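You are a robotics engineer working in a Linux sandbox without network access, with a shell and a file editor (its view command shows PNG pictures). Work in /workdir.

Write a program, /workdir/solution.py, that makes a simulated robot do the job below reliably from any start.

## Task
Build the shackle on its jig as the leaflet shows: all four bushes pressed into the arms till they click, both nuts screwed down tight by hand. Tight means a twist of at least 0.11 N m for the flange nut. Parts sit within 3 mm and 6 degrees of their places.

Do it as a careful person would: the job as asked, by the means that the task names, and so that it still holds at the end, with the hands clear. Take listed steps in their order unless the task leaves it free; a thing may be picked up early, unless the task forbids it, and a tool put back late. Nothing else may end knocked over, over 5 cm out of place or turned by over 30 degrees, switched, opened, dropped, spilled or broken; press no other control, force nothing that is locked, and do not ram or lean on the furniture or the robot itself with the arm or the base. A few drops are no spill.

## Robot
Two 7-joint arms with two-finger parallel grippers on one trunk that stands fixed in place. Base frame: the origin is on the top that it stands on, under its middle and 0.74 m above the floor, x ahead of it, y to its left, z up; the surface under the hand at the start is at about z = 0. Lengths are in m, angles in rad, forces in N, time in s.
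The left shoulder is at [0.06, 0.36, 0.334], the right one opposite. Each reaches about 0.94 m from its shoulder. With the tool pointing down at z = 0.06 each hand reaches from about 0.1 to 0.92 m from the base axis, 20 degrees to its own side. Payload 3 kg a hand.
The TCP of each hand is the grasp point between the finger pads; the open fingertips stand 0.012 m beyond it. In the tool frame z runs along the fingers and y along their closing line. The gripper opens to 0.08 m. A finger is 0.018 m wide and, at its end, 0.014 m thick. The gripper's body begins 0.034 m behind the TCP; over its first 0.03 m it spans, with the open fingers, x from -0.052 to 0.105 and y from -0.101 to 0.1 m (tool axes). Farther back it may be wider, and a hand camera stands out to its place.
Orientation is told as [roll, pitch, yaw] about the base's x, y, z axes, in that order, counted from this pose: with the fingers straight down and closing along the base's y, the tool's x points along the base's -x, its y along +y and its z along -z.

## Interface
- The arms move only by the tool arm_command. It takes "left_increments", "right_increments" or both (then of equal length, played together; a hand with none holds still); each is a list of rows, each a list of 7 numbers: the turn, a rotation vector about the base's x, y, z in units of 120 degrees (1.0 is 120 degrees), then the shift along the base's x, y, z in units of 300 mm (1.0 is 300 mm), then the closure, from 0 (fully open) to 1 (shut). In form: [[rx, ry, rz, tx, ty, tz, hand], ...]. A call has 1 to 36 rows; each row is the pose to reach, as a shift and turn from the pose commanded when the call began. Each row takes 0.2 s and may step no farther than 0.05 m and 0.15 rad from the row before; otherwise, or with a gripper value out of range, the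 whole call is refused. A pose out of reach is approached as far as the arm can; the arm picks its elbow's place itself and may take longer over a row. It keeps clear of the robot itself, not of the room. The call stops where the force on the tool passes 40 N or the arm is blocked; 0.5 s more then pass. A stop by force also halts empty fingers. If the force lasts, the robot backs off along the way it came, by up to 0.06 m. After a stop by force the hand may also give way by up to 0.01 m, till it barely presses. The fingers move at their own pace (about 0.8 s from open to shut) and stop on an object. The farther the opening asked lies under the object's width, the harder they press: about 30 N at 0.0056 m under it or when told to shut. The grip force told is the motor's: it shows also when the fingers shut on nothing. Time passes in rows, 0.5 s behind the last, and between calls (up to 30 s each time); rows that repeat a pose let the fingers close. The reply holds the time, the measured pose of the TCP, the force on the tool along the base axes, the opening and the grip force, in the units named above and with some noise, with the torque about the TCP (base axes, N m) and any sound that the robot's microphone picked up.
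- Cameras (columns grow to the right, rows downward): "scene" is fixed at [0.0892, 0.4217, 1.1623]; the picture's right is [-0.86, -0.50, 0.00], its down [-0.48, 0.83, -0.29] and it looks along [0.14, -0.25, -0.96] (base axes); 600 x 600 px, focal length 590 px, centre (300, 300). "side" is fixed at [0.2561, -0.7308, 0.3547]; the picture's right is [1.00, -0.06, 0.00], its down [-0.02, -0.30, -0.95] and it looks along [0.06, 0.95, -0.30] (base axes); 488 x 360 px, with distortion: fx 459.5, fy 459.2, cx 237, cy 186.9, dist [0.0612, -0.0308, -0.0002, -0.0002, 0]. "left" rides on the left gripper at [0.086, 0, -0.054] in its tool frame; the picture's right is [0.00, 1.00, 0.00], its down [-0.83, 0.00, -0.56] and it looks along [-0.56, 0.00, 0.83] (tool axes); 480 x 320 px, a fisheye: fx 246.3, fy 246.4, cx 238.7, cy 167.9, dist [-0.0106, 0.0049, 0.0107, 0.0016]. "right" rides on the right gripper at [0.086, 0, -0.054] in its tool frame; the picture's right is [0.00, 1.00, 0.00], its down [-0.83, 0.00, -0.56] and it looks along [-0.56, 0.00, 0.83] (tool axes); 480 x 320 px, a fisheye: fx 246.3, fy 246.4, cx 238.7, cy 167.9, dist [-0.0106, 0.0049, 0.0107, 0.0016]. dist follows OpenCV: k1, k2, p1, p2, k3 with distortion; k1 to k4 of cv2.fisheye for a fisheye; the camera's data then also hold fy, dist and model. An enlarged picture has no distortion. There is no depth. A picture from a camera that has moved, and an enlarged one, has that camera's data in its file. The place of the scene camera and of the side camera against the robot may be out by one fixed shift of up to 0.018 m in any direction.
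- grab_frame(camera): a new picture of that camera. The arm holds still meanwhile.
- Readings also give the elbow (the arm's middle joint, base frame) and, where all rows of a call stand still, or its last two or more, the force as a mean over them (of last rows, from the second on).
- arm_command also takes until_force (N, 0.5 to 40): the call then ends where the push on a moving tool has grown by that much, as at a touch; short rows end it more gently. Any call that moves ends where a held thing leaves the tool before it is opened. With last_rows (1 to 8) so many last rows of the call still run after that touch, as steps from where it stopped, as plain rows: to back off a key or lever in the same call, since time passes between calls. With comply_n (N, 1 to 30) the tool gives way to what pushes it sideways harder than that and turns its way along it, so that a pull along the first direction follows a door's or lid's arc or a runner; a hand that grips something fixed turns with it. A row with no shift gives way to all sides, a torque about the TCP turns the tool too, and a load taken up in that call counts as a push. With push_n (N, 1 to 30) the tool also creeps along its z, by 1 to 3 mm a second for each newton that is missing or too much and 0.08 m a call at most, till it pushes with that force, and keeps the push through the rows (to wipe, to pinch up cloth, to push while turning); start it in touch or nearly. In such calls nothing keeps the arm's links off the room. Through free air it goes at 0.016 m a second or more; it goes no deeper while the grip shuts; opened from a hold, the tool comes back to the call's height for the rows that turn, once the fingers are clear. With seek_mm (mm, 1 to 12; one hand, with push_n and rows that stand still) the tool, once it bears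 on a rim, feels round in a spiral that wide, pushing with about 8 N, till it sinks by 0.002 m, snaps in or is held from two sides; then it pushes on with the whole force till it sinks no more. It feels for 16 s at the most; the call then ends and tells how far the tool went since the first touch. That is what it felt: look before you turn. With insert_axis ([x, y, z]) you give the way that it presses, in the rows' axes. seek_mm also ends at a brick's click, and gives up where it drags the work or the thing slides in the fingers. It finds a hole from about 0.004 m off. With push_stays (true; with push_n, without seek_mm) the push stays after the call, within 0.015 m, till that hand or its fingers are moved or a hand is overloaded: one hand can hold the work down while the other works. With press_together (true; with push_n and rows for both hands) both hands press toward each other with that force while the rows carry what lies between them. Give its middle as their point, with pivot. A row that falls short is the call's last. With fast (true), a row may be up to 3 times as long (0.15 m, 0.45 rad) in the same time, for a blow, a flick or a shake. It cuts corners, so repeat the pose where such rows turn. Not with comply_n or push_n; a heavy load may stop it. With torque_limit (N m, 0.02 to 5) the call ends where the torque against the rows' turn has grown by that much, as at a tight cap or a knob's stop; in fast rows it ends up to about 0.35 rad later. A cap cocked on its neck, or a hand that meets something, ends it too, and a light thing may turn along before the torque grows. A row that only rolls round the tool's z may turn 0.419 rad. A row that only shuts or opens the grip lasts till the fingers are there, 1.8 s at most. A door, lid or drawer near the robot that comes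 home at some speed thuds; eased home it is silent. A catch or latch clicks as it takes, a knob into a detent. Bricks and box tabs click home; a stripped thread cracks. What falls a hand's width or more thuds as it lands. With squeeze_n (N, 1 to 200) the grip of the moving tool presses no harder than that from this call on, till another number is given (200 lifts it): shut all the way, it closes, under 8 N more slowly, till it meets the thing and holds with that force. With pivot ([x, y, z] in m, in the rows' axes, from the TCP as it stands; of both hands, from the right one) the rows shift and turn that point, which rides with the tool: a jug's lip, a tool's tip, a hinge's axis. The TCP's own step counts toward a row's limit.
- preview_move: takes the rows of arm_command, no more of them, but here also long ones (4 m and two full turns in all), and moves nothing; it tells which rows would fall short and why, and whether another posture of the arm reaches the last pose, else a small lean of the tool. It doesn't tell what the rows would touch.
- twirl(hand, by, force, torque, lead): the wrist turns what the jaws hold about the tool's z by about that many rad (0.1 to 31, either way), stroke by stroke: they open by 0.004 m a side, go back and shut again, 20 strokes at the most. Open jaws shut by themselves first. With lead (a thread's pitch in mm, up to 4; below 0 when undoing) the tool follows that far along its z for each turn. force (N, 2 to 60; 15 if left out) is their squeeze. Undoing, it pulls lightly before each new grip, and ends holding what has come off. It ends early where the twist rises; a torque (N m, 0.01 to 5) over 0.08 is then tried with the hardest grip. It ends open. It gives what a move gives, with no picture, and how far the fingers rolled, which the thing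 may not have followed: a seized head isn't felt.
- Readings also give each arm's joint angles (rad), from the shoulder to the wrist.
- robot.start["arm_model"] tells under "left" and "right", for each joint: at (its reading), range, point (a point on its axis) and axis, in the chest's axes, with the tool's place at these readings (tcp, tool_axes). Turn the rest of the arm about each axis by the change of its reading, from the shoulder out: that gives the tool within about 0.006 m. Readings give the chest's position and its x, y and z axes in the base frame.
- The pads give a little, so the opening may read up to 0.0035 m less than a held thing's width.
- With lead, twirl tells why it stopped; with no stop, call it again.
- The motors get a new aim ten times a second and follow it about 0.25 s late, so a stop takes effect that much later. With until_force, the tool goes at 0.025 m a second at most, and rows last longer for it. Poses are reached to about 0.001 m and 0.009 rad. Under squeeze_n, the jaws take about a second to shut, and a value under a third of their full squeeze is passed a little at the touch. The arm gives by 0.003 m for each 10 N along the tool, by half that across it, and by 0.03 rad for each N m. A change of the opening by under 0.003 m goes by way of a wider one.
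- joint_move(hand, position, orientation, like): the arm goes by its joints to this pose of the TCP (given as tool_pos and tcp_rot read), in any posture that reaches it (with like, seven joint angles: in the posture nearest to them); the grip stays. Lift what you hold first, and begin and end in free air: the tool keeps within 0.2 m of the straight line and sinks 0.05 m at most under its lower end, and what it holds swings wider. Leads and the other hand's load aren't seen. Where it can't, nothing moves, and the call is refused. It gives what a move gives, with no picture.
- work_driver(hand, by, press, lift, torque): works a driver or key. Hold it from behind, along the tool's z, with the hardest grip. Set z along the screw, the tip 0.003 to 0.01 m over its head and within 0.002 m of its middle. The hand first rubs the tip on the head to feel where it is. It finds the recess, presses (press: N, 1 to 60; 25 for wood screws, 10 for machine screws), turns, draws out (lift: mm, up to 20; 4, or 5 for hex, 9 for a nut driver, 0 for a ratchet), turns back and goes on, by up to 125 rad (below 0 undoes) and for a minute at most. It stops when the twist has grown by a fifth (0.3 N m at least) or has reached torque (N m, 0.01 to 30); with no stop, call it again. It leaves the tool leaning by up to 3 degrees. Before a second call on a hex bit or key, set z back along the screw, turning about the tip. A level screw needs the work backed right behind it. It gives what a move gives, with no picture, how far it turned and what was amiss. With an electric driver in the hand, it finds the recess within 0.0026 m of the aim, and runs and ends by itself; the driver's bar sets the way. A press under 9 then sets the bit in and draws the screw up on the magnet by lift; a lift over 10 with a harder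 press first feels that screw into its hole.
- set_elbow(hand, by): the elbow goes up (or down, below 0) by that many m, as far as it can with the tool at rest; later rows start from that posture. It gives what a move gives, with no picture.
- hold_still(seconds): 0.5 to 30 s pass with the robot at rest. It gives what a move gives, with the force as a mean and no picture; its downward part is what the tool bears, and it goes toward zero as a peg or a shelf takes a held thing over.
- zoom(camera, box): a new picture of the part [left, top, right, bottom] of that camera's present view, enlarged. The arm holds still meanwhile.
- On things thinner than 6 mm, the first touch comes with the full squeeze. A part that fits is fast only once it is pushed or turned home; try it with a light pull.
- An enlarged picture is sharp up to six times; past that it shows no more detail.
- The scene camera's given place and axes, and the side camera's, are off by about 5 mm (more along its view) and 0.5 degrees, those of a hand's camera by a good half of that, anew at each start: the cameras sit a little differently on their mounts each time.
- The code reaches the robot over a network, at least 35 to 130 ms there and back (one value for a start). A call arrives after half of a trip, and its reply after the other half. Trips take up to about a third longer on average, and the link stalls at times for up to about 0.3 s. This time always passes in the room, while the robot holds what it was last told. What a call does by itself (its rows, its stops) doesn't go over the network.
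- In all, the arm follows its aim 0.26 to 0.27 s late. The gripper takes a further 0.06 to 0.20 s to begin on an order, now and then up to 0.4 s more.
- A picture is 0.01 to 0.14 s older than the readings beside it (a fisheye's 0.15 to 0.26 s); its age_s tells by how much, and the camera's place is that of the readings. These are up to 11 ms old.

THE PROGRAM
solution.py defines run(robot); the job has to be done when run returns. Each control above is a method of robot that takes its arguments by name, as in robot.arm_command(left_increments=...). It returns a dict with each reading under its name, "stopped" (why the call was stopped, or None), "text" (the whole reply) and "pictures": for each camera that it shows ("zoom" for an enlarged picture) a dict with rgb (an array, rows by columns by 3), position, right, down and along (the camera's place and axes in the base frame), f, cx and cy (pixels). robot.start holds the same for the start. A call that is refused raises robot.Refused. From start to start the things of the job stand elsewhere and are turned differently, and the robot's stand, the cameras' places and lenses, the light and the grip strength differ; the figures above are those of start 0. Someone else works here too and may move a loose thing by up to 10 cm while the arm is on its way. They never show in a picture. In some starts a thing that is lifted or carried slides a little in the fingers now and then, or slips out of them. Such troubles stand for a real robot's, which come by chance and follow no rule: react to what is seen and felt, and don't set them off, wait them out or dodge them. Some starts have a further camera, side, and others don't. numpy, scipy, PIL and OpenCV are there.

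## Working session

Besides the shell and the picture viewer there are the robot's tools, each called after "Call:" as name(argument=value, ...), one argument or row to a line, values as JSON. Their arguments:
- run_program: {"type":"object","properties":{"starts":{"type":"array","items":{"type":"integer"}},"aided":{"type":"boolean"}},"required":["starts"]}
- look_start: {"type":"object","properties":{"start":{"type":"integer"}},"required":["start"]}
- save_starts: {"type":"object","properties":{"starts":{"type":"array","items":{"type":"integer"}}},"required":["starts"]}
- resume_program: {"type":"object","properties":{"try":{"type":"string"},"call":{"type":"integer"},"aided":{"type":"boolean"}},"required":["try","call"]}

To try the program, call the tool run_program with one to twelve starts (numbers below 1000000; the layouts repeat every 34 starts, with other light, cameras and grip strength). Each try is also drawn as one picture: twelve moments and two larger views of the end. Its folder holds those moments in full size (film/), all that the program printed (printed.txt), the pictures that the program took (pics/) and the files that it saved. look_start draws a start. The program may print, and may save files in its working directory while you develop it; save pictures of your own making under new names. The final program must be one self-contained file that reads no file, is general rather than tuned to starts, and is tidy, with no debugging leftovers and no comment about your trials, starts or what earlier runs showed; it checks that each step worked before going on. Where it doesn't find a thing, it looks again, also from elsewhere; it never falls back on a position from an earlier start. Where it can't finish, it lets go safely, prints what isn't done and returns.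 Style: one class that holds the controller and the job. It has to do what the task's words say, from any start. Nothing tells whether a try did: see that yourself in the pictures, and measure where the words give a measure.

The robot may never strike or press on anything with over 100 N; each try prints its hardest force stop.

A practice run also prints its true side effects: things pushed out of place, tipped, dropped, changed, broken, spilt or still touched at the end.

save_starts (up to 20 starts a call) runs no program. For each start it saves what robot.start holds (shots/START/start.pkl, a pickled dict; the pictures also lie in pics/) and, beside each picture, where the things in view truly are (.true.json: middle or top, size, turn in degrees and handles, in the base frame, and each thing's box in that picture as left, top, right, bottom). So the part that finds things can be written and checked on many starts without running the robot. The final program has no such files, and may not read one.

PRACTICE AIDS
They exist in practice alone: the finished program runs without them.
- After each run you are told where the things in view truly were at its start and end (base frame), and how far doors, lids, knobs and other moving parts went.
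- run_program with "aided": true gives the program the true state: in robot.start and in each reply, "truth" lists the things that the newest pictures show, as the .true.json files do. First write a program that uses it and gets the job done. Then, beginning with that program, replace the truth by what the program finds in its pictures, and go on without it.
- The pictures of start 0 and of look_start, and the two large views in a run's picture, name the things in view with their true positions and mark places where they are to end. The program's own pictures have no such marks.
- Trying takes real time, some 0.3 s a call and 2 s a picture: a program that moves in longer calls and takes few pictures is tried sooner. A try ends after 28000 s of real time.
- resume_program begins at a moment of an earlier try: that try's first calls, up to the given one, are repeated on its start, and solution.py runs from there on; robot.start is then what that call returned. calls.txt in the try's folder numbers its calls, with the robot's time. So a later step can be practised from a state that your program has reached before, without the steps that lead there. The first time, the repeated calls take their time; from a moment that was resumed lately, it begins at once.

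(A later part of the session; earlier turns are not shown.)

```bash
cd /workdir; sed -n 320,362p src/a_geo.py; sed -n 1,212p src/b_vision.py
```

```text
    level = middle(kind)[2]
    return [hold for side in (-1, 1) for hold in
            holds(kind, width, (9 * side, 0, level), depths=depths, asides=(0,))
            + holds(kind, width, (20 * side, 0, level), cost=0.3, depths=depths, asides=(0,))
            + holds(kind, width, (28 * side, 0, level), cost=0.4, depths=depths, asides=(0,))
            + holds(kind, 2 * level, (59 * side, 0, level), turn('x', pi / 2), cost=0.4, depths=(3,), asides=(0,))
            if (hold.pose[2, 2] if hold.width == width else -hold.pose[1, 2]) < -0.5]


def hides_head(grasp):
    """Whether the flange of a bolt that is held so hides its head from the hand's camera."""
    return grasp[2, 0] > 0.25


def bolt_holds():
    """Holds on a bolt's shank, at several heights."""
    found = [hold for height, cost in ((62, 0), (48, 0.2), (72, 0.4), (32, 0.8))
             for hold in holds('bolt', 12, (0, 0, height), round_faces=True, cost=cost, depths=(3, 7, 10), asides=(0,))]
    for hold in found:
        hold.cost += 1.2 * hides_head(hold.pose)
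    return found


HOLDS = {
    'bolt': bolt_holds(),
    'bush': (holds('bush', 30, (0, 0, 16), round_faces=True)
             + holds('bush', 20, (0, 0, 5.5), round_faces=True, cost=0.1)),
    'nut': (holds('nut', 19, (0, 0, 10), turn('z', pi / 2))
            + holds('nut', 26, (0, 0, 1.3), round_faces=True, cost=0.8, depths=(5, 8, 10))),
    'arm': bar_holds('arm', 22.1, (7, 10)),
    'spacer': bar_holds('spacer', 8.1, (5, 8)),
}
HOLDS['arm'] += [Record(**{**vars(hold), 'pose': flip('arm') @ hold.pose}) for hold in HOLDS['arm']]


def grips(kind, pose):
    """All holds on a part at a pose, from each of its sides; those of one family serve alike afterwards."""
    x, y = pose[2, :2] if abs(pose[2, 2]) < 0.99 else (1, 0)
    flats = symmetries(kind)
    rounds = [turn('z', np.arctan2(y, x)) @ spin for spin in spins(36)]
    return [Record(grasp=side @ hold.pose, width=hold.width, cost=hold.cost + 0.6 * (hold.round_faces and i % 3 > 0),
                   family=(number, i % 6 * (hold.round_faces and kind == 'nut')))
            for number, hold in enumerate(HOLDS[kind]) for i, side in enumerate(rounds if hold.round_faces else flats)]
# ---------------------------------------------------------------- edges in pictures

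CLEAR = attrgetter('clear')
RAY = np.r_[0.6:12:0.7, 12:110:2.4].astype('f4')
COMPASS = np.array([spin[:2, 0] for spin in spins(24)[:12]]).T


def project(picture, points):
    """The pixels of points given in the camera's frame."""
    return points[..., :2] / np.maximum(points[..., 2:], 1) * picture.f + picture.centre


def sample(image, pixels):
    grid = np.clip(pixels, -9, 9999).astype('f4').reshape(-1, pixels.shape[-2], 2)
    return cv2.remap(image, grid, None, cv2.INTER_LINEAR).reshape(pixels.shape[:-1] + image.shape[2:])


def find_edges(picture, without_hand=True):
    """Gives a picture its edge field (normals at doubled angle) and its crests.

    Its mask is 0 where the hand hides the view, 1 where a known thing explains it and 2 elsewhere.
    """
    image = cv2.GaussianBlur(np.log(picture.rgb.astype('f4') + 25), (0, 0), 1)
    across, down = (cv2.Sobel(image, cv2.CV_32F, *order) / 8 for order in ((1, 0), (0, 1)))
    field = np.dstack([(across * across - down * down).sum(2), 2 * (across * down).sum(2)])
    strength = np.sqrt(norm(field, axis=2, keepdims=True))
    picture.faint = 0.006 + 2 * float(np.median(strength))
    picture.field = field / (strength + 1e-6)
    angle = np.arctan2(field[..., 1], field[..., 0]) / 2
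    pixels, normals = np.indices(angle.shape, 'f4')[::-1].transpose(1, 2, 0), np.dstack([np.cos(angle), np.sin(angle)])
    strength = strength[..., 0]
    picture.crest = (strength >= sample(strength, pixels + normals)) & (strength > sample(strength, pixels - normals))
    picture.free = np.pad(np.full(np.subtract(field.shape[:2], 6), 2, 'u1'), 3)
    blank(picture, (fingers(picture.width) + HAND_BODY[:1]) * without_hand, picture.tool, 0)
    return picture


def mask_out(picture, lines, thickness, mark=1, filled=False):
    """Takes lines, given in the camera's frame, out of what a picture is searched for; filled, their hulls too."""
    mask = np.full_like(picture.free, 2)
    for pixels in (np.clip(project(picture, line), -9999, 9999).round().astype('i4') for line in lines):
        if filled:
            pixels = cv2.convexHull(pixels)
            cv2.fillConvexPoly(mask, pixels, mark)
        cv2.polylines(mask, [pixels], True, mark, thickness)
    picture.free = np.minimum(picture.free, mask)
    picture.field[mask < 2] = 0
    picture.sharp = None


def rims(solid):
    """The lower and the upper rim of a solid, as polygons."""
    return [np.c_[corners(solid), [z] * solid.sides] if solid.sides else rim(solid, z, solid.a / 3)[:, :3]
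            for z in (solid.low, solid.high)]


def blank(picture, solids, pose, mark=1):
    """Takes solids out of what a picture is searched for."""
    mask_out(picture, [carry(inv(picture.camera) @ pose, np.vstack(rims(solid))) for solid in solids], 4, mark, True)


def explain(pictures, thing, wholly):
    """Takes a known thing out of the pictures, wholly or just its outline. Of a plate it is only ever the rim."""
    model, plates = SHAPES[thing.kind], int(thing.kind in PLATES)
    for picture in showing(pictures, thing.pose[:3, 3], 220):
        placed = inv(picture.camera) @ thing.pose
        mask_out(picture, [carry(placed, line) for solid in model.solids[:plates] for line in rims(solid)], 2)
        if wholly or thing.kind == 'leaflet':
            blank(picture, [*model.solids[plates:], *model.marks], thing.pose)
        else:
            edges = outline(model, picture, placed)[:, None]
            mask_out(picture, carry(placed, edges[..., :3] + edges[..., 3:] * model.step * ((-0.5,), (0.5,))), 2)


def ridges(picture, blur):
    """The crests of the edge field, strong and faint ones alike, each widened by that many pixels."""
    strength = np.hypot(picture.field[..., 0], picture.field[..., 1])
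    field = picture.field * (picture.crest * strength / (strength * strength + picture.faint ** 2))[..., None]
    return cv2.GaussianBlur(field, (0, 0), blur) * np.float32(2.5 * blur)


def outline(model, picture, placed):
    """The model's edge points that a picture shows, with the model placed so in the camera's frame."""
    eye, edges = inv(placed)[:3, 3], [model.edges]
    for solid in model.solids:
        if not solid.sides and not solid.hole:
            way = eye[:2] - (solid.x, solid.y)
            for side in (-1, 1):
                angle = np.arctan2(way[1], way[0]) + side * np.arccos(min(1, solid.a / (norm(way) + 1e-6)))
                spot = (solid.x + solid.a * np.cos(angle), solid.y + solid.a * np.sin(angle))
                edges.append(line((*spot, solid.low), (*spot, solid.high), model.step))
    edges = np.vstack(edges)
    edges = edges[sample(picture.free, project(picture, carry(placed, edges[:, :3]))) > 0]
    rays = eye - edges[:, :3]
    rays /= norm(rays, axis=1, keepdims=True)
    steep = np.abs((rays * edges[:, 3:]).sum(1)) < 0.93
    points, rays = edges[steep, None, :3].astype('f4'), rays[steep, None].astype('f4')
    return edges[steep][(distance(model.solids, points + RAY[:, None] * rays) > -0.3).all(1)]


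def trace(picture, edges, placed):
    """Pixels and unit normals of edge points, for one pose in the camera's frame or a stack of them."""
    axes, origin = np.swapaxes(placed[..., :3, :3], -1, -2), placed[..., None, :3, 3]
    pixels = project(picture, edges[:, :3] @ axes + origin)
    along = project(picture, (edges[:, :3] + 0.1 * edges[:, 3:]) @ axes + origin) - pixels
    return pixels, along[..., ::-1] * (-1, 1) / (norm(along, axis=-1, keepdims=True) + 1e-9)


def response(field, pixels, normals):
    """How strongly the field shows edges with these normals at these pixels."""
    found, u, v = sample(field, pixels), normals[..., 0], normals[..., 1]
    return found[..., 0] * (u * u - v * v) + found[..., 1] * 2 * u * v


def match(picture, pixels, normals, reach):
    """For each point, how far along its normal the likeliest edge lies, and how clear that edge is."""
    step = max(0.5, reach / 30)
    offsets = step * np.arange(-np.ceil(reach / step) - 1, np.ceil(reach / step) + 2)
    profile = np.maximum(0, response(picture.field, pixels[:, None] + offsets[:, None] * normals[:, None],
                                     normals[:, None]))
    before, here, after = profile[:, :-2], profile[:, 1:-1], profile[:, 2:]
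    clear = here / (here + picture.faint) * ((here >= before) & (here > after)) * np.exp(-(offsets[1:-1] / reach) ** 2)
    best = np.arange(len(pixels)), clear.argmax(1)
    bend = np.minimum(before[best] - 2 * here[best] + after[best], -1e-9)
    return offsets[1:-1][best[1]] + step * np.clip((before[best] - after[best]) / (2 * bend), -0.5, 0.5), clear[best]


def fit(kinds, pictures, place, spread, reaches, start=0):
    """Fits things, one for each picture, to the edges of the pictures.

    place(values) gives the thing's pose in each camera's frame; the values are expected to lie within
    spread of zero. Edges are sought within each of the reaches in turn. Returns the values.
    """
    spread = np.array(spread, float)
    values, unit = start + 0 * spread, np.eye(len(spread))
    for count, reach in enumerate(reaches):
        poses = place(values)
        varied = [place(values + 1e-3 * spread * row) for row in unit]
        if count % 3 == 0:
            outlines = [outline(SHAPES[kind], picture, pose) for kind, picture, pose in zip(kinds, pictures, poses)]
        rows = []
        for i, (picture, edges) in enumerate(zip(pictures, outlines)):
            if len(edges) > 5:
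                wide = max(1.6, reach * picture.f / max(poses[i][2, 3], 50))
                pixels, normals = trace(picture, edges, poses[i])
                moved = np.array([project(picture, carry(each[i], edges[:, :3])) for each in varied]) - pixels
                offsets, clear = match(picture, pixels, normals, wide)
                rows.append(np.c_[offsets, clear, np.full(len(edges), wide), (moved * normals).sum(2).T * 1e3])
        if not rows:
            break
        rows = np.vstack(rows)
        offsets, clear, wide, effect = rows[:, 0], rows[:, 1], rows[:, 2], rows[:, 3:]
        step = np.zeros(len(values))
        for tight in (1, 2, 3, 3):
            weight = clear / (1 + ((effect @ step - offsets) * tight / wide) ** 2) ** 2 / wide ** 2
            step = np.linalg.solve(effect.T @ (weight[:, None] * effect) + unit,
                                   effect.T @ (weight * offsets) - values / spread)
        values = values + step * spread
    return values


def clearness(kind, pose, pictures):
    """How clearly the pictures show a thing at a pose, from 0 to about 1: by its outline, a nut also by its brass.

    The outline must be borne out in all directions, so that one straight edge does not pass for a part.
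    """
    total, count = 0, len(SHAPES[kind].edges) / 3
    for picture in pictures:
        placed = inv(picture.camera) @ pose
        edges = outline(SHAPES[kind], picture, placed)
        if len(edges) > 5:
            if picture.sharp is None:
                picture.sharp = ridges(picture, max(1.1, 0.35 * picture.f / max(placed[2, 3], 80)))
            pixels, normals = trace(picture, edges, placed)
            support, shares = np.minimum(1, response(picture.sharp, pixels, normals)), (normals @ COMPASS) ** 2
            weakest = ((support @ shares + 4 * support.mean()) / (shares.sum(0) + 4)).min()
            total += len(edges) * min(support.mean(), 1.5 * weakest)
            count += sample(picture.free, pixels).sum() / 2
            if kind == 'nut':
                red, _, blue = sample(picture.rgb, pixels).T
                total += 0.3 * (blue < 0.45 * red).sum() - 0.08 * len(edges)
    return total / count


def refine(kind, pose, pictures, spread, reaches, pivot=None):
    """Fits a thing's pose, which may shift along and turn about the pivot's axes by about the spread."""
    pivot = shift(*carry(pose, middle(kind))) if pivot is None else pivot
    views, rest = [inv(picture.camera) @ pivot for picture in pictures], inv(pivot) @ pose

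    def place(values):
        moved = nudge(values) @ rest
        return [view @ moved for view in views]

    pose = pivot @ nudge(fit([kind] * len(pictures), pictures, place, spread, reaches)) @ rest
    return Record(kind=kind, pose=pose, clear=clearness(kind, pose, pictures))


def search(kind, pose, pictures, trials, blur):
    """The one among trial poses, all near that pose, whose outline the pictures bear out best."""
    scores = np.zeros(len(trials))
    for picture in pictures:
        view = inv(picture.camera)
        edges = outline(SHAPES[kind], picture, view @ pose)
        if len(edges) > 5:
            field = ridges(picture, max(0.7, blur * picture.f / (view @ pose)[2, 3]))
            edges = edges[::1 + len(edges) // 150]
            scores += response(field, *trace(picture, edges, view @ np.array(trials))).mean(1)
    return trials[scores.argmax()]


def fit_grip(kind, grasp, pictures, reach, with_flats):
    """The grasp that pictures from the holding hand show, though the part may have slid that far, and how clearly.
```

```bash
cd /workdir; cat src/c_motion.py src/d_look.py
```

```text
SIDES = {'left': 1, 'right': -1}
OTHER = {'left': 'right', 'right': 'left'}
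OPEN, SLACK = 80, 10
SEEN = 0.22
PITCH, TIGHT, THREAD, NUT_GRIP = 1.75, 0.2, 28, 17
PECKS = [(0, 0, 0)] * 2 + [(radius * np.cos(0.8 * pi * i), radius * np.sin(0.8 * pi * i), 0)
                           for radius in (0.9, 1.8) for i in range(5)]
TWISTS = [(0, 0, radians(degrees)) for degrees in (0, 7, -7, 14, -14, 21, -21, 28, -28, 35, -35, 42, -42, 49, -49)]
PRODS = ((0, 0, (-27, -15, 0, 20, 35, 48, 55, 59)), (OPEN, -0.21, (55, 58)), (OPEN, 0.21, (55, 58)))
COST = attrgetter('cost')
STEPS = [(kind, x, z) for kind, z in (('bolt', 12), ('arm', 24), ('bush', 26), ('spacer', 46), ('arm', 68), ('bush', 70),
                                      ('nut', 90)) for x in ((0,) if kind in LINKS else ENDS)]


def among(thing, things):
    return any(thing is each for each in things)


class ShackleBuilder:
    """Controls the robot and does the job. A step that fails raises RuntimeError."""

    def __init__(self, robot):
        self.robot = robot
        self.now = robot.start
        self.heard = ''
        self.moved = False
        self.lens = {hand: robot.start['pictures'][hand] for hand in SIDES}
        self.links = {hand: {key: np.array(value) for key, value in robot.start['arm_model'][hand].items()}
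                      for hand in SIDES}
        self.chest = 1000 * np.array(robot.start['chest position'])
        self.mount = {hand: MOUNT for hand in SIDES}
        self.aim = {hand: self.pose(hand) for hand in SIDES}
        self.landings = {hand: 1 for hand in SIDES}
        self.opening = {hand: OPEN for hand in SIDES}
        self.held = {hand: None for hand in SIDES}
        self.things = []
        self.built = []
        self.jig = np.eye(4)
        self.barred = []
        self.unsure = False
        self.lookouts = cycle(((350, 100, 480), (320, 40, 440), (380, 150, 460)))

    # ------------------------------------------------------------ readings

    def call(self, control, **arguments):
        try:
            self.now = getattr(self.robot, control)(**arguments)
        except self.robot.Refused as refusal:
            raise RuntimeError(f'{control} was refused: {refusal}') from refusal
        self.heard += self.now['text']
        self.moved = control != 'hold_still'

    def pose(self, hand):
        axes = Rotation.from_euler('xyz', self.now[hand + '_tcp_rot']).as_matrix()
        return frame(axes, 1000 * np.array(self.now[hand + '_tool_pos'])) @ DOWN

    def joints(self, hand):
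        return np.array(self.now[hand + '_joint angles'])

    def width(self, hand):
        return 1000 * self.now[hand + '_gripper_width']

    def force(self, hand):
        return np.array(self.now[hand + '_ft_force'])

    # ------------------------------------------------------------ kinematics and clearance

    def chain(self, hand, angles):
        """For rows of joint angles: a point on each joint's axis, these axes, and the tool's pose."""
        links, count = self.links[hand], len(angles)
        axes, origin = np.tile(np.eye(3), (count, 1, 1)), np.tile(self.chest, (count, 1))
        points, spindles = np.zeros((2, count, 7, 3))
        for i, (point, axis) in enumerate(zip(1000 * links['point'], links['axis'])):
            points[:, i], spindles[:, i] = axes @ point + origin, axes @ axis
            axes = axes @ Rotation.from_rotvec(np.outer(angles[:, i] - links['at'][i], axis)).as_matrix()
            origin = points[:, i] - axes @ point
        poses = np.tile(np.eye(4), (count, 1, 1))
        poses[:, :3, :3], poses[:, :3, 3] = axes @ links['tool_axes'].T, axes @ (1000 * links['tcp']) + origin
        return points, spindles, poses

    def postures(self, hand, goals, angles=None, rounds=36):
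        """Joint angles for tool poses, with the elbow up, and how strained each is (inf if out of reach)."""
        goals, links = np.array(goals), self.links[hand]
        low, high = (links['range'] + (0.08, -0.08)).T
        if angles is None:
            wrists = goals[:, :3, 3] - 200 * goals[:, :3, 2] - 1000 * links['point'][0]
            angles = np.tile([0, 0.1, 0, 2.2, 0, 0.7, 0], (len(goals), 1))
            angles[:, 0] = np.arctan2(wrists[:, 1], wrists[:, 0]) * links['axis'][0][2]
            _, spindles, poses = self.chain(hand, angles)
            rest = poses[:, :3, :3].transpose(0, 2, 1) @ goals[:, :3, :3]
            roll = np.arctan2(rest[:, 1, 0] - rest[:, 0, 1], rest[:, 0, 0] + rest[:, 1, 1])
            roll *= np.sign(spindles[0, 6] @ poses[0, :3, 2])
            middle = (low[6] + high[6]) / 2
            angles[:, 6] = (roll - middle + pi) % (2 * pi) - pi + middle
        for count in range(rounds):
            points, spindles, poses = self.chain(hand, angles)
            twist = Rotation.from_matrix(goals[:, :3, :3] @ poses[:, :3, :3].transpose(0, 2, 1)).as_rotvec()
            error = np.c_[goals[:, :3, 3] - poses[:, :3, 3], 200 * twist][..., None]
            effect = np.concatenate([np.cross(spindles, poses[:, None, :3, 3] - points), 200 * spindles], 2)
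            pull = (-0.2 * angles * (0, 0, 1, 0, 0.1, 0, 0) * (count < rounds - 10))[..., None]
            for _ in range(2):
                jacobian = effect.transpose(0, 2, 1)
                step = pull + effect @ np.linalg.solve(jacobian @ effect + 200 * np.eye(6), error - jacobian @ pull)
                step = step[..., 0]
                effect = effect * ~((angles >= high) & (step > 0) | (angles <= low) & (step < 0))[..., None]
            angles = np.clip(angles + step / np.maximum(1, np.abs(step).max(1, keepdims=True) / 0.4), low, high)
        margin = np.minimum(angles - low, high - angles)
        strain = (np.maximum(0, 1 - margin / (0.3, 0.2, 0.3, 0.2, 0.3, 0.3, 0.4)) ** 2).sum(1)
        strain += np.abs(angles[:, 2]) + 0.2 * np.abs(angles[:, 4]) + 3 * np.maximum(0, 0.9 - angles[:, 3])
        return angles, np.where(norm(error, axis=(1, 2)) < 0.5, strain, np.inf)

    def obstacles(self, *without):
        """The things that stand on the table, and points all over them and the robot's stand."""
        things = [thing for thing in self.things if not among(thing, (*without, *self.held.values()))]
        return things, np.vstack([ROBOT_SKIN] + [carry(thing.pose, SHAPES[thing.kind].skin) for thing in things])

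    def arm_gap(self, hand, angles, points):
        """The room between the wrist and forearm at rows of joint angles and the table or the points."""
        joints = self.chain(hand, np.atleast_2d(angles))[0]
        balls = np.vstack([joints[:, 4] + part * (joints[:, 3] - joints[:, 4]) for part in (0, 0.25, 0.5)])
        points = points[points[:, 2] > balls[:, 2].min() - 110]
        leeway = np.where(np.abs(points[:, 1]) > 200, 32, 20) * ((points[:, 0] < 200) & (points[:, 2] > 120))
        return min(headroom(balls), *((norm(points - ball, axis=1) + leeway).min(initial=200) for ball in balls)) - 85

    def stances(self, hand, offers, obstacles, back=100, tight=False):
        """Of offers of a tool pose, an opening and a cost: those that the hand can take and leave, cheapest first.

        Tight ones, a little nearer to things, come in too where the hand holds a part: no grip is just as planned.
        """
        least = -1.5 * bool(tight or self.held[hand])
        shoulder = self.chest + (60, 360 * SIDES[hand], 0)
        offers = [Record(hand=hand, **vars(offer)) for offer in offers
                  if norm(offer.pose[:3, 3] - 200 * offer.pose[:3, 2] - shoulder) < 780]
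        for offer in offers:
            offer.cost += np.arccos(-0.9999 * offer.pose[2, 2]) + max(0, -100 - SIDES[hand] * offer.pose[1, 3]) / 200
        offers.sort(key=COST)
        for barred in (each for each in self.barred if each.hand == hand):
            offers = [offer for offer in offers if (np.abs(offer.pose - barred.pose)[:3] > (0.13, 0.13, 0.13, 12)).any()]
        obstacles, waiting = (obstacles[0], np.vstack([obstacles[1], SHOULDERS[OTHER[hand]]])), []
        while offers:
            batch, offers = offers[:36], offers[36:]
            rooms = [hand_room(offer.pose, offer.opening, *obstacles) for offer in batch]
            batch = [(offer, room) for offer, room in zip(batch, rooms) if room > least]
            if batch:
                poses = [offer.pose @ shift(z=-way) for offer, _ in batch for way in (0, back)]
                angles, strains = self.postures(hand, poses)
                for (offer, room), row, strain in zip(batch, angles[::2], strains.reshape(-1, 2).max(1)):
                    offer.angles, offer.cost = row, offer.cost + strain + max(0, 1 - room / 8) + 2 * (room < 0)
                    waiting += [offer] * bool(strain < 3)
                waiting.sort(key=COST)
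            while waiting and (not offers or waiting[0].cost < offers[0].cost + 0.5):
                offer = waiting.pop(0)
                ways = [offer.pose @ shift(z=-back * part) for part in (0.2, 0.5, 1)] + [shift(z=12) @ offer.pose]
                if (self.arm_gap(hand, offer.angles, obstacles[1]) > 0
                        and all(hand_room(pose, offer.opening, *obstacles) > least for pose in ways)):
                    yield offer

    def best_stance(self, hands, offers, obstacles, back=100):
        return next(merge(*(self.stances(hand, offers, obstacles, back) for hand in hands), key=COST), None)

    # ------------------------------------------------------------ moves

    def rows(self, hand, poses):
        rows, last = [], np.zeros(3)
        for way, spin in (difference(self.aim[hand], pose) for pose in poses):
            last = min(spin, spin * (1 - 2 * pi / (norm(spin) + 1e-9)), key=lambda each: norm(each - last))
            rows.append(np.r_[last / radians(120), way / 300, 1 - self.opening[hand] / OPEN].tolist())
        return {hand + '_increments': rows}

    def play(self, hand, poses, **options):
        """One call through the poses; tells whether nothing stopped the hand."""
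        self.call('arm_command', **self.rows(hand, poses), **options)
        through = not self.now['stopped'] and not any('out of reach' in key for key in self.now)
        self.reckon(hand, poses[-1], through)
        part = self.held[hand]
        if part and self.width(hand) < 3:
            self.held[hand], self.unsure = None, True
            raise RuntimeError(f'the {part.kind} has slipped out of the fingers')
        return through

    def reckon(self, hand, aim, through):
        """Keeps track of the commanded pose.

        The arm lands a little beside its aim, anew with each move, so the aim is reckoned from the
        commands and drawn to the readings only slowly.
        """
        here, (way, spin) = self.pose(hand), difference(self.aim[hand], aim)
        if 'is now the measured one' in self.now['text']:
            aim = here
        elif not through:
            aim = shift(*way * (way @ (here - aim)[:3, 3]) / (way @ way + 1e-9)) @ aim
        miss, twist = difference(aim, here)
        free = norm(self.force(hand)) < 4
        if norm(miss) > (2 if free else 6) or norm(twist) > 0.025:
            self.reckon_anew(hand)
            return
        gains = [0, 0]
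        if free and through and norm(way) > 3:
            self.landings[hand] = min(5, self.landings[hand] + 1)
            gains = [1 / self.landings[hand], 0.3 * (norm(spin) > 0.03)]
        self.aim[hand] = frame(Rotation.from_rotvec(gains[1] * twist).as_matrix() @ aim[:3, :3], aim[:3, 3] + gains[0] * miss)

    def reckon_anew(self, hand):
        self.aim[hand], self.landings[hand] = self.pose(hand), 1

    def glide(self, hand, path, pace=46, rest=0, **options):
        """Goes through poses in straight lines; tells whether nothing stopped the hand."""
        poses = [self.aim[hand]]
        for goal in path:
            start = poses[-1]
            way, spin = difference(start, goal)
            count = int(np.ceil(max(norm(way) / pace, norm(spin) / 0.125)))
            for part in np.arange(1, count + 1) / count:
                poses.append(frame(Rotation.from_rotvec(part * spin).as_matrix() @ start[:3, :3],
                                   start[:3, 3] + part * way))
        poses = (poses[1:] or poses) + [poses[-1]] * rest
        while poses:
            count = 1
            while count < min(36, len(poses)) and norm(difference(self.aim[hand], poses[count])[1]) < 2.9:
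                count += 1
            if not self.play(hand, poses[:count], **options):
                return False
            poses = poses[count:]
            if poses and norm(difference(self.aim[hand], poses[0])[0]) > 49:
                poses.insert(0, shift(*0.5 * (self.aim[hand] - poses[0])[:3, 3]) @ poses[0])
        return True

    def settle(self, hand, goal):
        """Sees that the hand has come to a pose."""
        for _ in range(4):
            if apart(self.aim[hand], goal) < 0.7:
                return
            self.glide(hand, [goal], pace=15, rest=1)
        if apart(self.pose(hand), goal) > 4:
            raise RuntimeError(f'the {hand} hand does not get to its place')

    def set_opening(self, hand, opening):
        self.opening[hand] = opening
        self.play(hand, [self.aim[hand]] * 2)

    def routes(self, hand, goal):
        """Lists of poses that lead to the goal clear of all things: out and up, across by the joints, down and in."""
        things, standing = self.obstacles()
        points = np.vstack([standing, SHOULDERS[OTHER[hand]], carry(self.pose(OTHER[hand]), HAND_SKIN)])
        ends, held = (self.aim[hand], goal), self.held[hand]
        angles, strain = self.postures(hand, [goal])
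        load = carry(inv(held.grasp), SHAPES[held.kind].skin[::5]) if held else np.zeros((1, 3))
        opening = held.width if held else max(self.opening[hand], self.width(hand))

        def room(pose, cloud, margin=0):
            return min(gaps(carry(pose, load), things).min() / 1.5, hand_room(pose, opening + margin, things, cloud))

        def free(pose):
            margin = min(18, *(apart(pose, end) / 5 - 3 for end in ends))
            return room(pose, points, max(0, margin)) > margin

        @cache
        def leg(end, height, back, ahead):
            poses = [ends[end], ends[end] @ shift(z=-back)]
            poses.append(shift(ahead, 0, max(0, height - poses[1][2, 3])) @ poses[1])
            tight = min(0, room(poses[0], standing))
            clear = all(room(pose, standing) > tight * max(0, 1 - apart(pose, poses[0]) / 40) - 2
                        for i in (0, 1) for pose in np.linspace(poses[i], poses[i + 1], 11)[1:])
            return poses if clear else None

        lowest, detours = min(end[2, 3] for end in ends), list(product((0, 100), (0, 140)))
        options = product(np.arange(lowest, max(lowest + 1, 460) * np.isfinite(strain[0]), 30), detours, detours)
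        for height, *ways in sorted(options, key=lambda option: option[0] + 0.7 * np.sum(option[1:])):
            out, back = (leg(end, height, *way) for end, way in enumerate(ways))
            if not out or not back:
                continue
            first, last = self.postures(hand, [out[2], back[2]], np.array([self.joints(hand), angles[0]]), 12)[0]
            sweep = np.linspace(first, last, 3 + int(np.abs(last - first).max() / 0.08))
            arc, chord = self.chain(hand, sweep)[2], np.linspace(out[2], back[2], len(sweep))
            for straight in (0.5, 0, 1):
                path = arc.copy()
                path[:, :3, 3] += straight * (chord - arc)[:, :3, 3]
                path[:, 2, 3] = np.maximum(path[:, 2, 3], height)
                if all(map(free, path[1:-1])):
                    passing, strains = self.postures(hand, path[1:-1:3], sweep[1:-1:3], 12)
                    if strains.max() < np.inf and self.arm_gap(hand, passing, points) > -10:
                        yield [*out[1:], *path[3:-2:3], *back[::-1]]
                        break

    def cross(self, hand, goal, onward=()):
        """Follows the first route that the robot can take to the goal and onward; tells whether it got there."""
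        for _ in range(2):
            route = next((route for route in islice(self.routes(hand, goal), 40) if self.allows(hand, [*route, *onward])),
                         None)
            if route is None:
                break
            if self.glide(hand, route, rest=2):
                return True
        return False

    def allows(self, hand, poses):
        """Whether the robot's own limits let a hand go through the poses."""
        return 'would fall short' not in self.robot.preview_move(**self.rows(hand, poses))['text']

    def arrive(self, hand, goal, stance=None, beyond=()):
        """Takes a hand to a pose in free air, if it can go on to the stance and beyond; else the stance is barred."""
        other = OTHER[hand]
        if not self.held[other] and SIDES[other] * self.pose(other)[1, 3] < min(750, 700 - SIDES[hand] * goal[1, 3]):
            self.park(other)
        if self.cross(hand, goal, [stance.pose, *beyond] if stance else []):
            self.settle(hand, goal)
            return True
        self.barred += [stance] * bool(stance)
        return False

    def travel(self, hand, goal, stance=None):
        if not self.arrive(hand, goal, stance):
            raise RuntimeError(f'the {hand} hand finds no way')

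    def park(self, hand):
        if not self.cross(hand, tool((140, 820 * SIDES[hand], 400), SIDES[hand])):
            raise RuntimeError(f'the {hand} hand cannot get out of the way')

    # ------------------------------------------------------------ pictures

    def look(self, hand, point, radius):
        """An enlarged picture of what lies that near to a point, from where the hand is."""
        if self.moved:
            self.call('hold_still', seconds=0.5)
        lens, pose = self.lens[hand], self.pose(hand)
        x, y, z = carry(inv(pose @ self.mount[hand]), point)
        aside = np.hypot(x, y) + 1e-9
        scale = lens['f'] * np.arctan2(aside, z) / aside
        half = np.clip(1.08 * lens['f'] * np.arctan2(radius, norm((x, y, z))), 30, 158)
        u, v = np.clip((lens['cx'] + scale * x, lens['cy'] + scale * y), half, (480 - half, 320 - half))
        reply = self.robot.zoom(camera=hand, box=[int(u - half), int(v - half), int(u + half), int(v + half)])
        shot = reply['pictures']['zoom']
        picture = Record(rgb=shot['rgb'], f=shot['f'], centre=np.array((shot['cx'], shot['cy'])) - 0.5,
                         hand=hand, tool=pose, width=self.width(hand), camera=pose @ self.mount[hand])
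        find_edges(picture)
        return picture

    def photograph_table(self):
        """Pictures of the whole work area, straight down from six places, other ones than last time."""
        pictures, (x, inner, height) = [], next(self.lookouts)
        for hand, side in SIDES.items():
            for y in side * (inner + np.array((0, 200, 400))):
                if self.arrive(hand, viewpoint((x, y, 0), 0, -CAMERA_TILT, height)):
                    pictures += [self.look(hand, (x + dx, y + dy, 0), 165) for dx in (-170, 120) for dy in (-150, 150)]
        return pictures

    def find_fixtures(self, pictures):
        """Finds the jig, the leaflet and both kit boards."""
        maps = edge_maps(pictures)

        def places(kind, lying, degrees, count):
            return [pose for _, pose in scan(maps, kind, lying, [0], radians(degrees), count)]

        def fitted(kind, pose):
            views = showing(pictures, pose[:3, 3], 100)
            return refine(kind, pose, views, FLAT, (7, 5, 3, 2, 2), shift(*pose[:3, 3]))

        jig = places('jig', np.eye(4), range(0, 360, 3), 1)[0]
        self.things = [max((fitted('jig', jig @ spin) for spin in spins(2)), key=CLEAR),
                       fitted('leaflet', places('leaflet', turn('z', -pi / 2) @ turn('x', 1.1), range(-25, 26), 1)[0])]
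        first, *others = places('spacer board', np.eye(4), range(-45, 45, 2), 30)
        boards = [first] + [pose for pose in others if norm(pose[:3, 3] - first[:3, 3]) > 220][:1]
        self.things += max(([fitted(kind, pose) for kind, pose in zip(kinds, boards)]
                            for kinds in (PLATES[1:], PLATES[:0:-1])), key=lambda pair: sum(each.clear for each in pair))

    def photograph_jig(self):
        """Pictures of each of the jig's two sockets in turn, from all round and by both hands."""
        jig, pictures = self.things[0].pose, []
        for hand in reversed(SIDES):
            views = []
            for yaw, along, reach in zip(radians((0, 90, 180, 270)), (-40, 40, 40, -40), (220, 300, 300, 220)):
                offers = [Record(pose=viewpoint(carry(jig, (along, 0, 15)), yaw + aside, pitch, reach), opening=OPEN,
                                 cost=abs(aside)) for aside, pitch in product((-0.35, 0, 0.35), (-0.2, 0, 0.25, 0.5))]
                views += islice(self.stances(hand, offers, self.obstacles(), 0), 1)
            for view in sorted(views, key=lambda view: view.angles[6]):
                if self.arrive(hand, view.pose):
                    pictures += [self.look(hand, carry(jig, (x, 0, 15)), 58) for x in (-52, 52)]
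        return pictures

    def calibrate(self, overview, pictures):
        """Learns how the cameras sit on the hands, and where the jig is."""
        self.mount, self.jig = fit_mounts(self.things[0].pose, pictures, overview)
        for picture in pictures + overview:
            picture.camera = picture.tool @ self.mount[picture.hand]
            find_edges(picture)
        self.things = [refine(thing.kind, thing.pose, showing(overview, thing.pose[:3, 3], 100), FLAT, (7, 5, 3, 2, 2))
                       for thing in self.things]
        self.things[0].pose = self.jig
        if clearness('jig', self.jig, pictures) < 0.2:
            raise RuntimeError('the cameras do not make out the jig')

    def find_loose_parts(self, pictures):
        """Finds all parts that are not built in yet."""
        self.things = [thing for thing in self.things if not self.loose(thing)]
        wanted = {kind: count - sum(thing.kind == kind for thing in self.things) for kind, count in KIT.items()}
        self.things += find_parts(pictures, self.things, wanted)
        self.unsure = False

    def loose(self, thing):
        return thing.kind in KIT and not among(thing, self.built)

    def inspect(self, hand, part, pictures):
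        """Adds a close picture of a part to the earlier ones and finds the part anew; tells whether it is there."""
        radius = norm(SHAPES[part.kind].skin - middle(part.kind), axis=1).max()
        pictures.append(self.look(hand, carry(part.pose, middle(part.kind)), radius + 10))
        pose = find_anew(part.kind, part.pose, pictures)
        part.pose, part.clear = raised(part.kind, pose, self.things), clearness(part.kind, pose, pictures[-1:])
        return part.clear > SEEN

    def check_grip(self, hand, for_seating=False):
        """Looks how the held part sits in the fingers: at a bolt's head, at the nearer eye of a link.

        For seating, it also counts how a bolt's head is turned and which side of an arm is up.
        """
        part, pose = self.held[hand], self.pose(hand)
        camera = (pose @ self.mount[hand])[:3, 3]
        spots = {'bolt': [(0, 0, 8)], 'bush': [middle('bush')], 'nut': [middle('nut')]}.get(
            part.kind, [middle(part.kind) + (x, 0, 0) for x in ENDS])
        for reach in (8, 40, 8):
            spot = min(carry(pose @ inv(part.grasp), spots), key=lambda each: norm(each - camera))
            picture = self.look(hand, spot, 15 + reach)
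            part.grasp, part.clear = fit_grip(part.kind, part.grasp, [picture], reach, for_seating)
            if reach == 8 and part.clear > SEEN:
                break
        if for_seating and part.kind == 'arm':
            part.grasp = inv(right_way_round(pose @ inv(part.grasp), [picture])) @ pose
```

```bash
cd /workdir; sed -n 1,270p src/e_job.py
```

```text
    # ------------------------------------------------------------ planning

    def seating(self, hand, part, grip, seat):
        """The best stance in which a part that is held so is let go on its seat."""
        if seat is None or part.kind == 'nut' and (grip.grasp[2, 2] > -0.99 or grip.width > 20):
            return None
        offers = [Record(seat=seat @ side, height=height, pose=shift(z=height) @ seat @ side @ grip.grasp,
                         opening=grip.width + SLACK, cost=height / 100)
                  for side, height in product(symmetries(part.kind), (9, 26) if part.kind == 'bush' else (0,))]
        return self.best_stance([hand], offers, self.obstacles(part), 50)

    def free_spots(self, hand, part):
        """Some places for a part, each with its cost: roomy, off the jig and in easy reach of both hands."""
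        points = self.obstacles(part)[1]
        spots = np.array(list(product(range(200, 510, 30), range(-480, 490, 30))))
        room, elbow_room = (cKDTree(points[points[:, 2] > height, :2]).query(spots)[0] for height in (-9, 70))
        room -= np.abs(SHAPES[part.kind].skin - middle(part.kind)).max()
        own, other = (norm(spots - (60, 360 * SIDES[each]), axis=1) for each in (hand, OTHER[hand]))
        costs = (np.maximum(0, 50 - room) / 30 + 100 * (room < 10) + np.maximum(0, 130 - elbow_room) / 50
                 + np.maximum(0, 330 - np.minimum(own, other)) / 50 + np.maximum(0, own - 600) / 50
                 + np.maximum(0, other - 600) / 200 + np.maximum(0, 170 - norm(spots - self.jig[:2, 3], axis=1)) / 20)
        found = []
        while len(found) < 6 and costs.min() < 100:
            found.append((costs.min(), shift(*spots[costs.argmin()])))
            costs[norm(spots - spots[costs.argmin()], axis=1) < 70] = 100
        return found

    def placing(self, hand, part, grip, rest, ways):
        """The best stance in which a part that is held so is let go on a free spot, in one of the ways, to rest so."""
        offers = [Record(seat=spot @ spin @ way, rest=spot @ spin @ rest, pose=spot @ spin @ way @ grip.grasp,
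                         opening=grip.width + SLACK, cost=cost + 1.5 * i)
                  for (cost, spot), spin, (i, way) in product(self.free_spots(hand, part), spins(8), enumerate(ways))]
        return self.best_stance([hand], offers, self.obstacles(part), 50)

    def staging(self, hand, part, grip, seat=None):
        """The best stance in which a part that is held so is stood upright; a small one may tip there by itself."""
        ways = [side for side in symmetries(part.kind) if (side @ grip.grasp)[2, 2] < -0.5][:1]
        if not ways:
            return None
        if part.kind in RINGS:
            axis = np.cross(grip.grasp[:3, 2], (0, 0, -1)) / max(0.7, norm(grip.grasp[:2, 2]))
            ways.append(grounded(part.kind, nudge(np.r_[0, 0, 0, 0.3 * axis])))
        return self.placing(hand, part, grip, ways[0], ways)

    def shifting(self, hand, part, grip, seat=None):
        """The best stance in which a part that is held so is laid down elsewhere just as it lay."""
        rest = grounded(part.kind, part.pose)
        return self.placing(hand, part, grip, rest, [rest])

    def meeting(self, giver, part, grip, seat=None):
        """Where, and with which grip, the other hand takes over a part that is held so and is to be seated."""
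        if seat is None:
            return None
        grasp, obstacles = grip.grasp, self.obstacles(part)
        giving = carry(grasp, np.vstack([HAND_SKIN, skin(fingers(grip.width), 5), skin(fingers(grip.width + SLACK), 5)]))
        choices = [each for each in grips(part.kind, np.eye(4)) if each.cost < (0.05 if part.kind in RINGS else 0.45)
                   and HOLDS[part.kind][each.family[0]].pose[2, 2] < -0.999]
        for each in choices:
            local = carry(inv(each.grasp), giving)
            each.room = min(distance(HAND_BODY + fingers(each.width + slack), local + (0, 0, back)).min()
                            for slack, back in ((0, 0), (SLACK, 0), (SLACK, 15)))
        choices.sort(key=lambda each: each.cost - min(each.room, 8) / 10)
        for taking in [each for each in choices if each.room > 1.5][:3]:
            across = grasp[:3, 2] - taking.grasp[:3, 2]
            aside = np.cross(across, grasp[:3, 1] + 0.1 * grasp[:3, 0])
            axes = np.c_[np.cross(across, aside), across, aside]
            facing = frame(axes / norm(axes, axis=0), grasp[:3, 3])
            poses = [shift(*point) @ turn('z', pi * (giver == 'left')) @ turn('y', angle) @ inv(facing)
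                     for point in ((450, 0, 200), (420, 0, 280), (480, 0, 360)) for angle in radians(range(0, 360, 30))]
            both = []
            for hand, held in ((giver, grip), (OTHER[giver], taking)):
                offers = [Record(index=i, pose=pose @ held.grasp, opening=OPEN, cost=pose[2, 3] / 300)
                          for i, pose in enumerate(poses)]
                both.append({stance.index: stance for stance in self.stances(hand, offers, obstacles, 80)})
            pairs = [(both[0][i], both[1][i]) for i in both[0] if i in both[1]]
            if pairs:
                return Record(stances=min(pairs, key=lambda pair: sum(map(COST, pair))), grip=taking, cost=0)
        return None

    def plan_pick(self, part, seat, known):
        """The best stance for picking a part up so that it can be seated, else staged, handed over or shifted."""
        obstacles, ways = self.obstacles(part), grips(part.kind, part.pose)
        poses = part.pose @ np.array([grip.grasp for grip in ways])

        def picks(hand):
            here = self.pose(hand)
            moves = (norm(poses[:, :3, 3] - 70 * poses[:, :3, 2] - here[:3, 3], axis=1)
                     + 70 * norm(poses[:, :3, :3] - here[:3, :3], axis=(1, 2)))
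            offers = [Record(grip=grip, pose=pose, opening=grip.width + SLACK, cost=grip.cost + min(1, move / 200))
                      for grip, pose, move in zip(ways, poses, moves) if pose[2, 2] < -0.45]
            return self.stances(hand, offers, obstacles, tight=True)

        sequels = (self.seating, self.staging, self.meeting, self.shifting)
        for sequel, stream in zip(sequels, tee(merge(*map(picks, SIDES), key=COST), len(sequels))):
            tries, best, least = set(), None, np.inf
            for pick in stream:
                key = sequel.__name__, pick.hand, pick.grip.family
                tries.add(key)
                if pick.cost > least - 1.3 or len(tries) > 30:
                    break
                if key not in known:
                    known[key] = sequel(pick.hand, part, pick.grip, seat)
                if known[key] and pick.cost + known[key].cost < least:
                    best, least = pick, pick.cost + known[key].cost
            if best:
                return best
        return None

    # ------------------------------------------------------------ handling

    def feel(self, hand, goal, force, pace=1.2):
        """Goes slowly to a pose or to a touch; tells whether it got there untouched."""
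        return self.glide(hand, [goal], pace=pace, until_force=force)

    def take(self, hand, part, grip, goal):
        """Goes gently to a pose and shuts the fingers, which centre the part; tells whether they have it."""
        for left in (2, 1, 0):
            free = self.feel(hand, goal, 6, 5)
            along, _, deep = miss = (inv(goal) @ self.pose(hand))[:3, 3]
            if free and (norm(miss) < 1.3 or not left):
                break
            if norm(miss) > 6 or not left:
                return False
            self.glide(hand, [goal @ shift(z=-8)], pace=8)
            self.reckon_anew(hand)
        self.set_opening(hand, 0)
        if not -4 < self.width(hand) - grip.width < 1.5:
            self.set_opening(hand, max(grip.width, self.width(hand)) + SLACK)
            return False
        part.grasp, part.width, self.held[hand] = grip.grasp @ shift(along, 0, deep), grip.width, part
        return True

    def let_go(self, hand, back=50):
        self.held[hand] = None
        self.set_opening(hand, self.width(hand) + SLACK + 1)
        self.glide(hand, [self.aim[hand] @ shift(z=-back)], pace=12)

    def confirm(self, hand, part, pictures):
        if not self.inspect(hand, part, pictures):
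            self.unsure = True
            raise RuntimeError(f'the {part.kind} is not where it was')

    def grab(self, part, seat):
        """Grips a part after looks from nearer and nearer; gives the hand that has it, None if none can get at it."""
        pictures, known = [], {}
        for _ in range(12):
            pick = self.plan_pick(part, seat, known)
            if not pick:
                break
            hand, goal = pick.hand, pick.pose @ shift(z=-40 if pictures else -100)
            self.opening[hand] = pick.opening
            if len(pictures) < 2 or apart(self.pose(hand), goal) > 12:
                if self.arrive(hand, goal, pick) and len(pictures) < 5:
                    self.confirm(hand, part, pictures)
            elif not self.allows(hand, [goal, pick.pose]):
                self.barred.append(pick)
            else:
                self.glide(hand, [goal], pace=15, rest=1)
                if self.take(hand, part, pick.grip, pick.pose):
                    return hand
                self.unsure, self.barred = True, self.barred + [pick]
                self.glide(hand, [goal], pace=12)
                raise RuntimeError(f'the fingers did not get the {part.kind}')
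        return None

    def hand_over(self, giver, meeting):
        """Passes the held part to the other hand, which takes it by its upper end."""
        taker, part = OTHER[giver], self.held[giver]
        giving, grip = meeting.stances[0], meeting.grip
        self.opening[taker] = grip.width + SLACK
        for stance in meeting.stances:
            self.travel(stance.hand, stance.pose @ shift(z=-80), stance)
        self.settle(giver, giving.pose)
        self.check_grip(giver)
        goal = self.pose(giver) @ inv(part.grasp) @ grip.grasp
        self.settle(taker, goal @ shift(z=-25))
        if not self.take(taker, part, grip, goal):
            self.barred.append(giving)
            self.glide(taker, [goal @ shift(z=-80)])
            raise RuntimeError(f'the {part.kind} did not pass from hand to hand')
        self.let_go(giver, 100)
        self.glide(taker, [self.aim[taker] @ shift(z=-60)])

    def put_down(self, hand):
        """Sets the held part down: upright on a free spot if this hand can, else as it lay, there or where it was."""
        part = self.held[hand]
        stance = (self.staging(hand, part, part) or self.shifting(hand, part, part)
                  or Record(hand=hand, seat=part.pose, rest=part.pose, pose=part.pose @ part.grasp))
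        self.travel(hand, shift(z=14) @ stance.pose, stance)
        self.check_grip(hand)
        if self.feel(hand, shift(z=8) @ stance.seat @ part.grasp, 4, 4):
            self.feel(hand, shift(z=-6) @ stance.seat @ part.grasp, 3)
        part.pose = stance.rest
        self.let_go(hand)

    def hover(self, stance):
        """Takes the held part over its seat and looks how it is held; gives the stance that suits that."""
        hand, part = stance.hand, self.held[stance.hand]
        for _ in range(2):
            self.travel(hand, shift(z=entry(part.kind, stance.seat) + 28 - stance.height) @ stance.pose, stance)
            self.check_grip(hand, True)
            if apart(stance.pose, shift(z=stance.height) @ stance.seat @ part.grasp) < 8:
                return stance
            stance = self.seating(hand, part, part, stance.seat)
            if not stance:
                raise RuntimeError(f'the {part.kind} has shifted in the fingers')
        self.travel(hand, shift(z=entry(part.kind, stance.seat) + 28 - stance.height) @ stance.pose, stance)
        return stance

    def put_on(self, stance):
        """Lowers the held part into its socket or over the bolts, with pecks round about where it catches."""
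        hand, seat, part = stance.hand, stance.seat, self.held[stance.hand]
        top, obstacles = entry(part.kind, seat), self.obstacles()

        def over(height, x=0, y=0, angle=0):
            goal = shift(x, y, height) @ seat @ turn('z', angle) @ part.grasp
            askew = (goal - self.pose(hand))[:3, :3] @ inv(part.grasp)[:3, 3]
            return shift(*askew * (part.kind == 'bolt' and norm(askew) < 1.5)) @ goal

        pecks = [twist for twist in TWISTS if part.kind == 'bolt'
                 and hand_room(over(0, *twist), part.width + SLACK, *obstacles) > -2] + PECKS
        blocked, entered = not self.feel(hand, over(top + 3), 7, 5), top - 2.5
        if part.kind == 'nut' and not blocked:
            self.glide(hand, [over(top + 3, 4)], pace=3)
            self.feel(hand, over(top - 4, 4), 4, 1)
            entered = self.height(hand, seat) - 1.4
            self.glide(hand, [over(top + 2, 4)], pace=3)
        while pecks and not blocked:
            x, y, angle = pecks.pop(0)
            self.glide(hand, [over(top + 2, x, y, angle)], pace=3)
            free = self.feel(hand, over(top - 7, x, y, angle), 7, 1)
            blocked = self.height(hand, seat) > top + 4
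            if self.height(hand, seat) > entered:
                continue
            free = (free and self.feel(hand, over(min(top - 7, stance.height + 4), angle=angle), 7, 5)
                    and self.feel(hand, over(stance.height if part.kind == 'bush' else -12, angle=angle), 4))
            low, high = {'bolt': (-2.5, 2.5), 'nut': (5, top)}.get(part.kind, (-6, 6))
            if part.kind == 'bush' or not free and low < self.height(hand, seat) < high:
                return
        self.unsure, self.barred = True, self.barred + [stance]
        self.glide(hand, [over(top + 28)], pace=12)
        raise RuntimeError(f'the {part.kind} does not go on')

    def height(self, hand, seat):
        """How far the held part is over its seat."""
        return (self.pose(hand) @ inv(self.held[hand].grasp))[2, 3] - seat[2, 3]

    def retake(self, stance, part):
        """Grips a part anew that has slipped out over its seat, if it has fallen into place."""
        hand, grip = stance.hand, Record(grasp=inv(stance.seat) @ stance.pose, width=part.width)
        self.set_opening(hand, stance.opening)
        self.unsure = not self.take(hand, part, grip, shift(z=10 * (part.kind == 'nut')) @ stance.pose)
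        self.glide(hand, [shift(z=entry(part.kind, stance.seat) + 28) @ stance.pose], pace=8)

    # ------------------------------------------------------------ the job

    def holder(self):
        return next((hand for hand in SIDES if self.held[hand]), None)

    def bring(self, parts, seat=None):
        """Gets the first of the parts that can be had into the hand that can best go on with it; gives that hand."""
        hand = self.holder()
        if hand and not among(self.held[hand], parts):
            self.put_down(hand)
        if not self.holder():
            hand = next(filter(None, (self.grab(part, seat) for part in parts)), None)
            if not hand:
                return None
            self.glide(hand, [shift(z=14) @ self.aim[hand]], pace=7)
```

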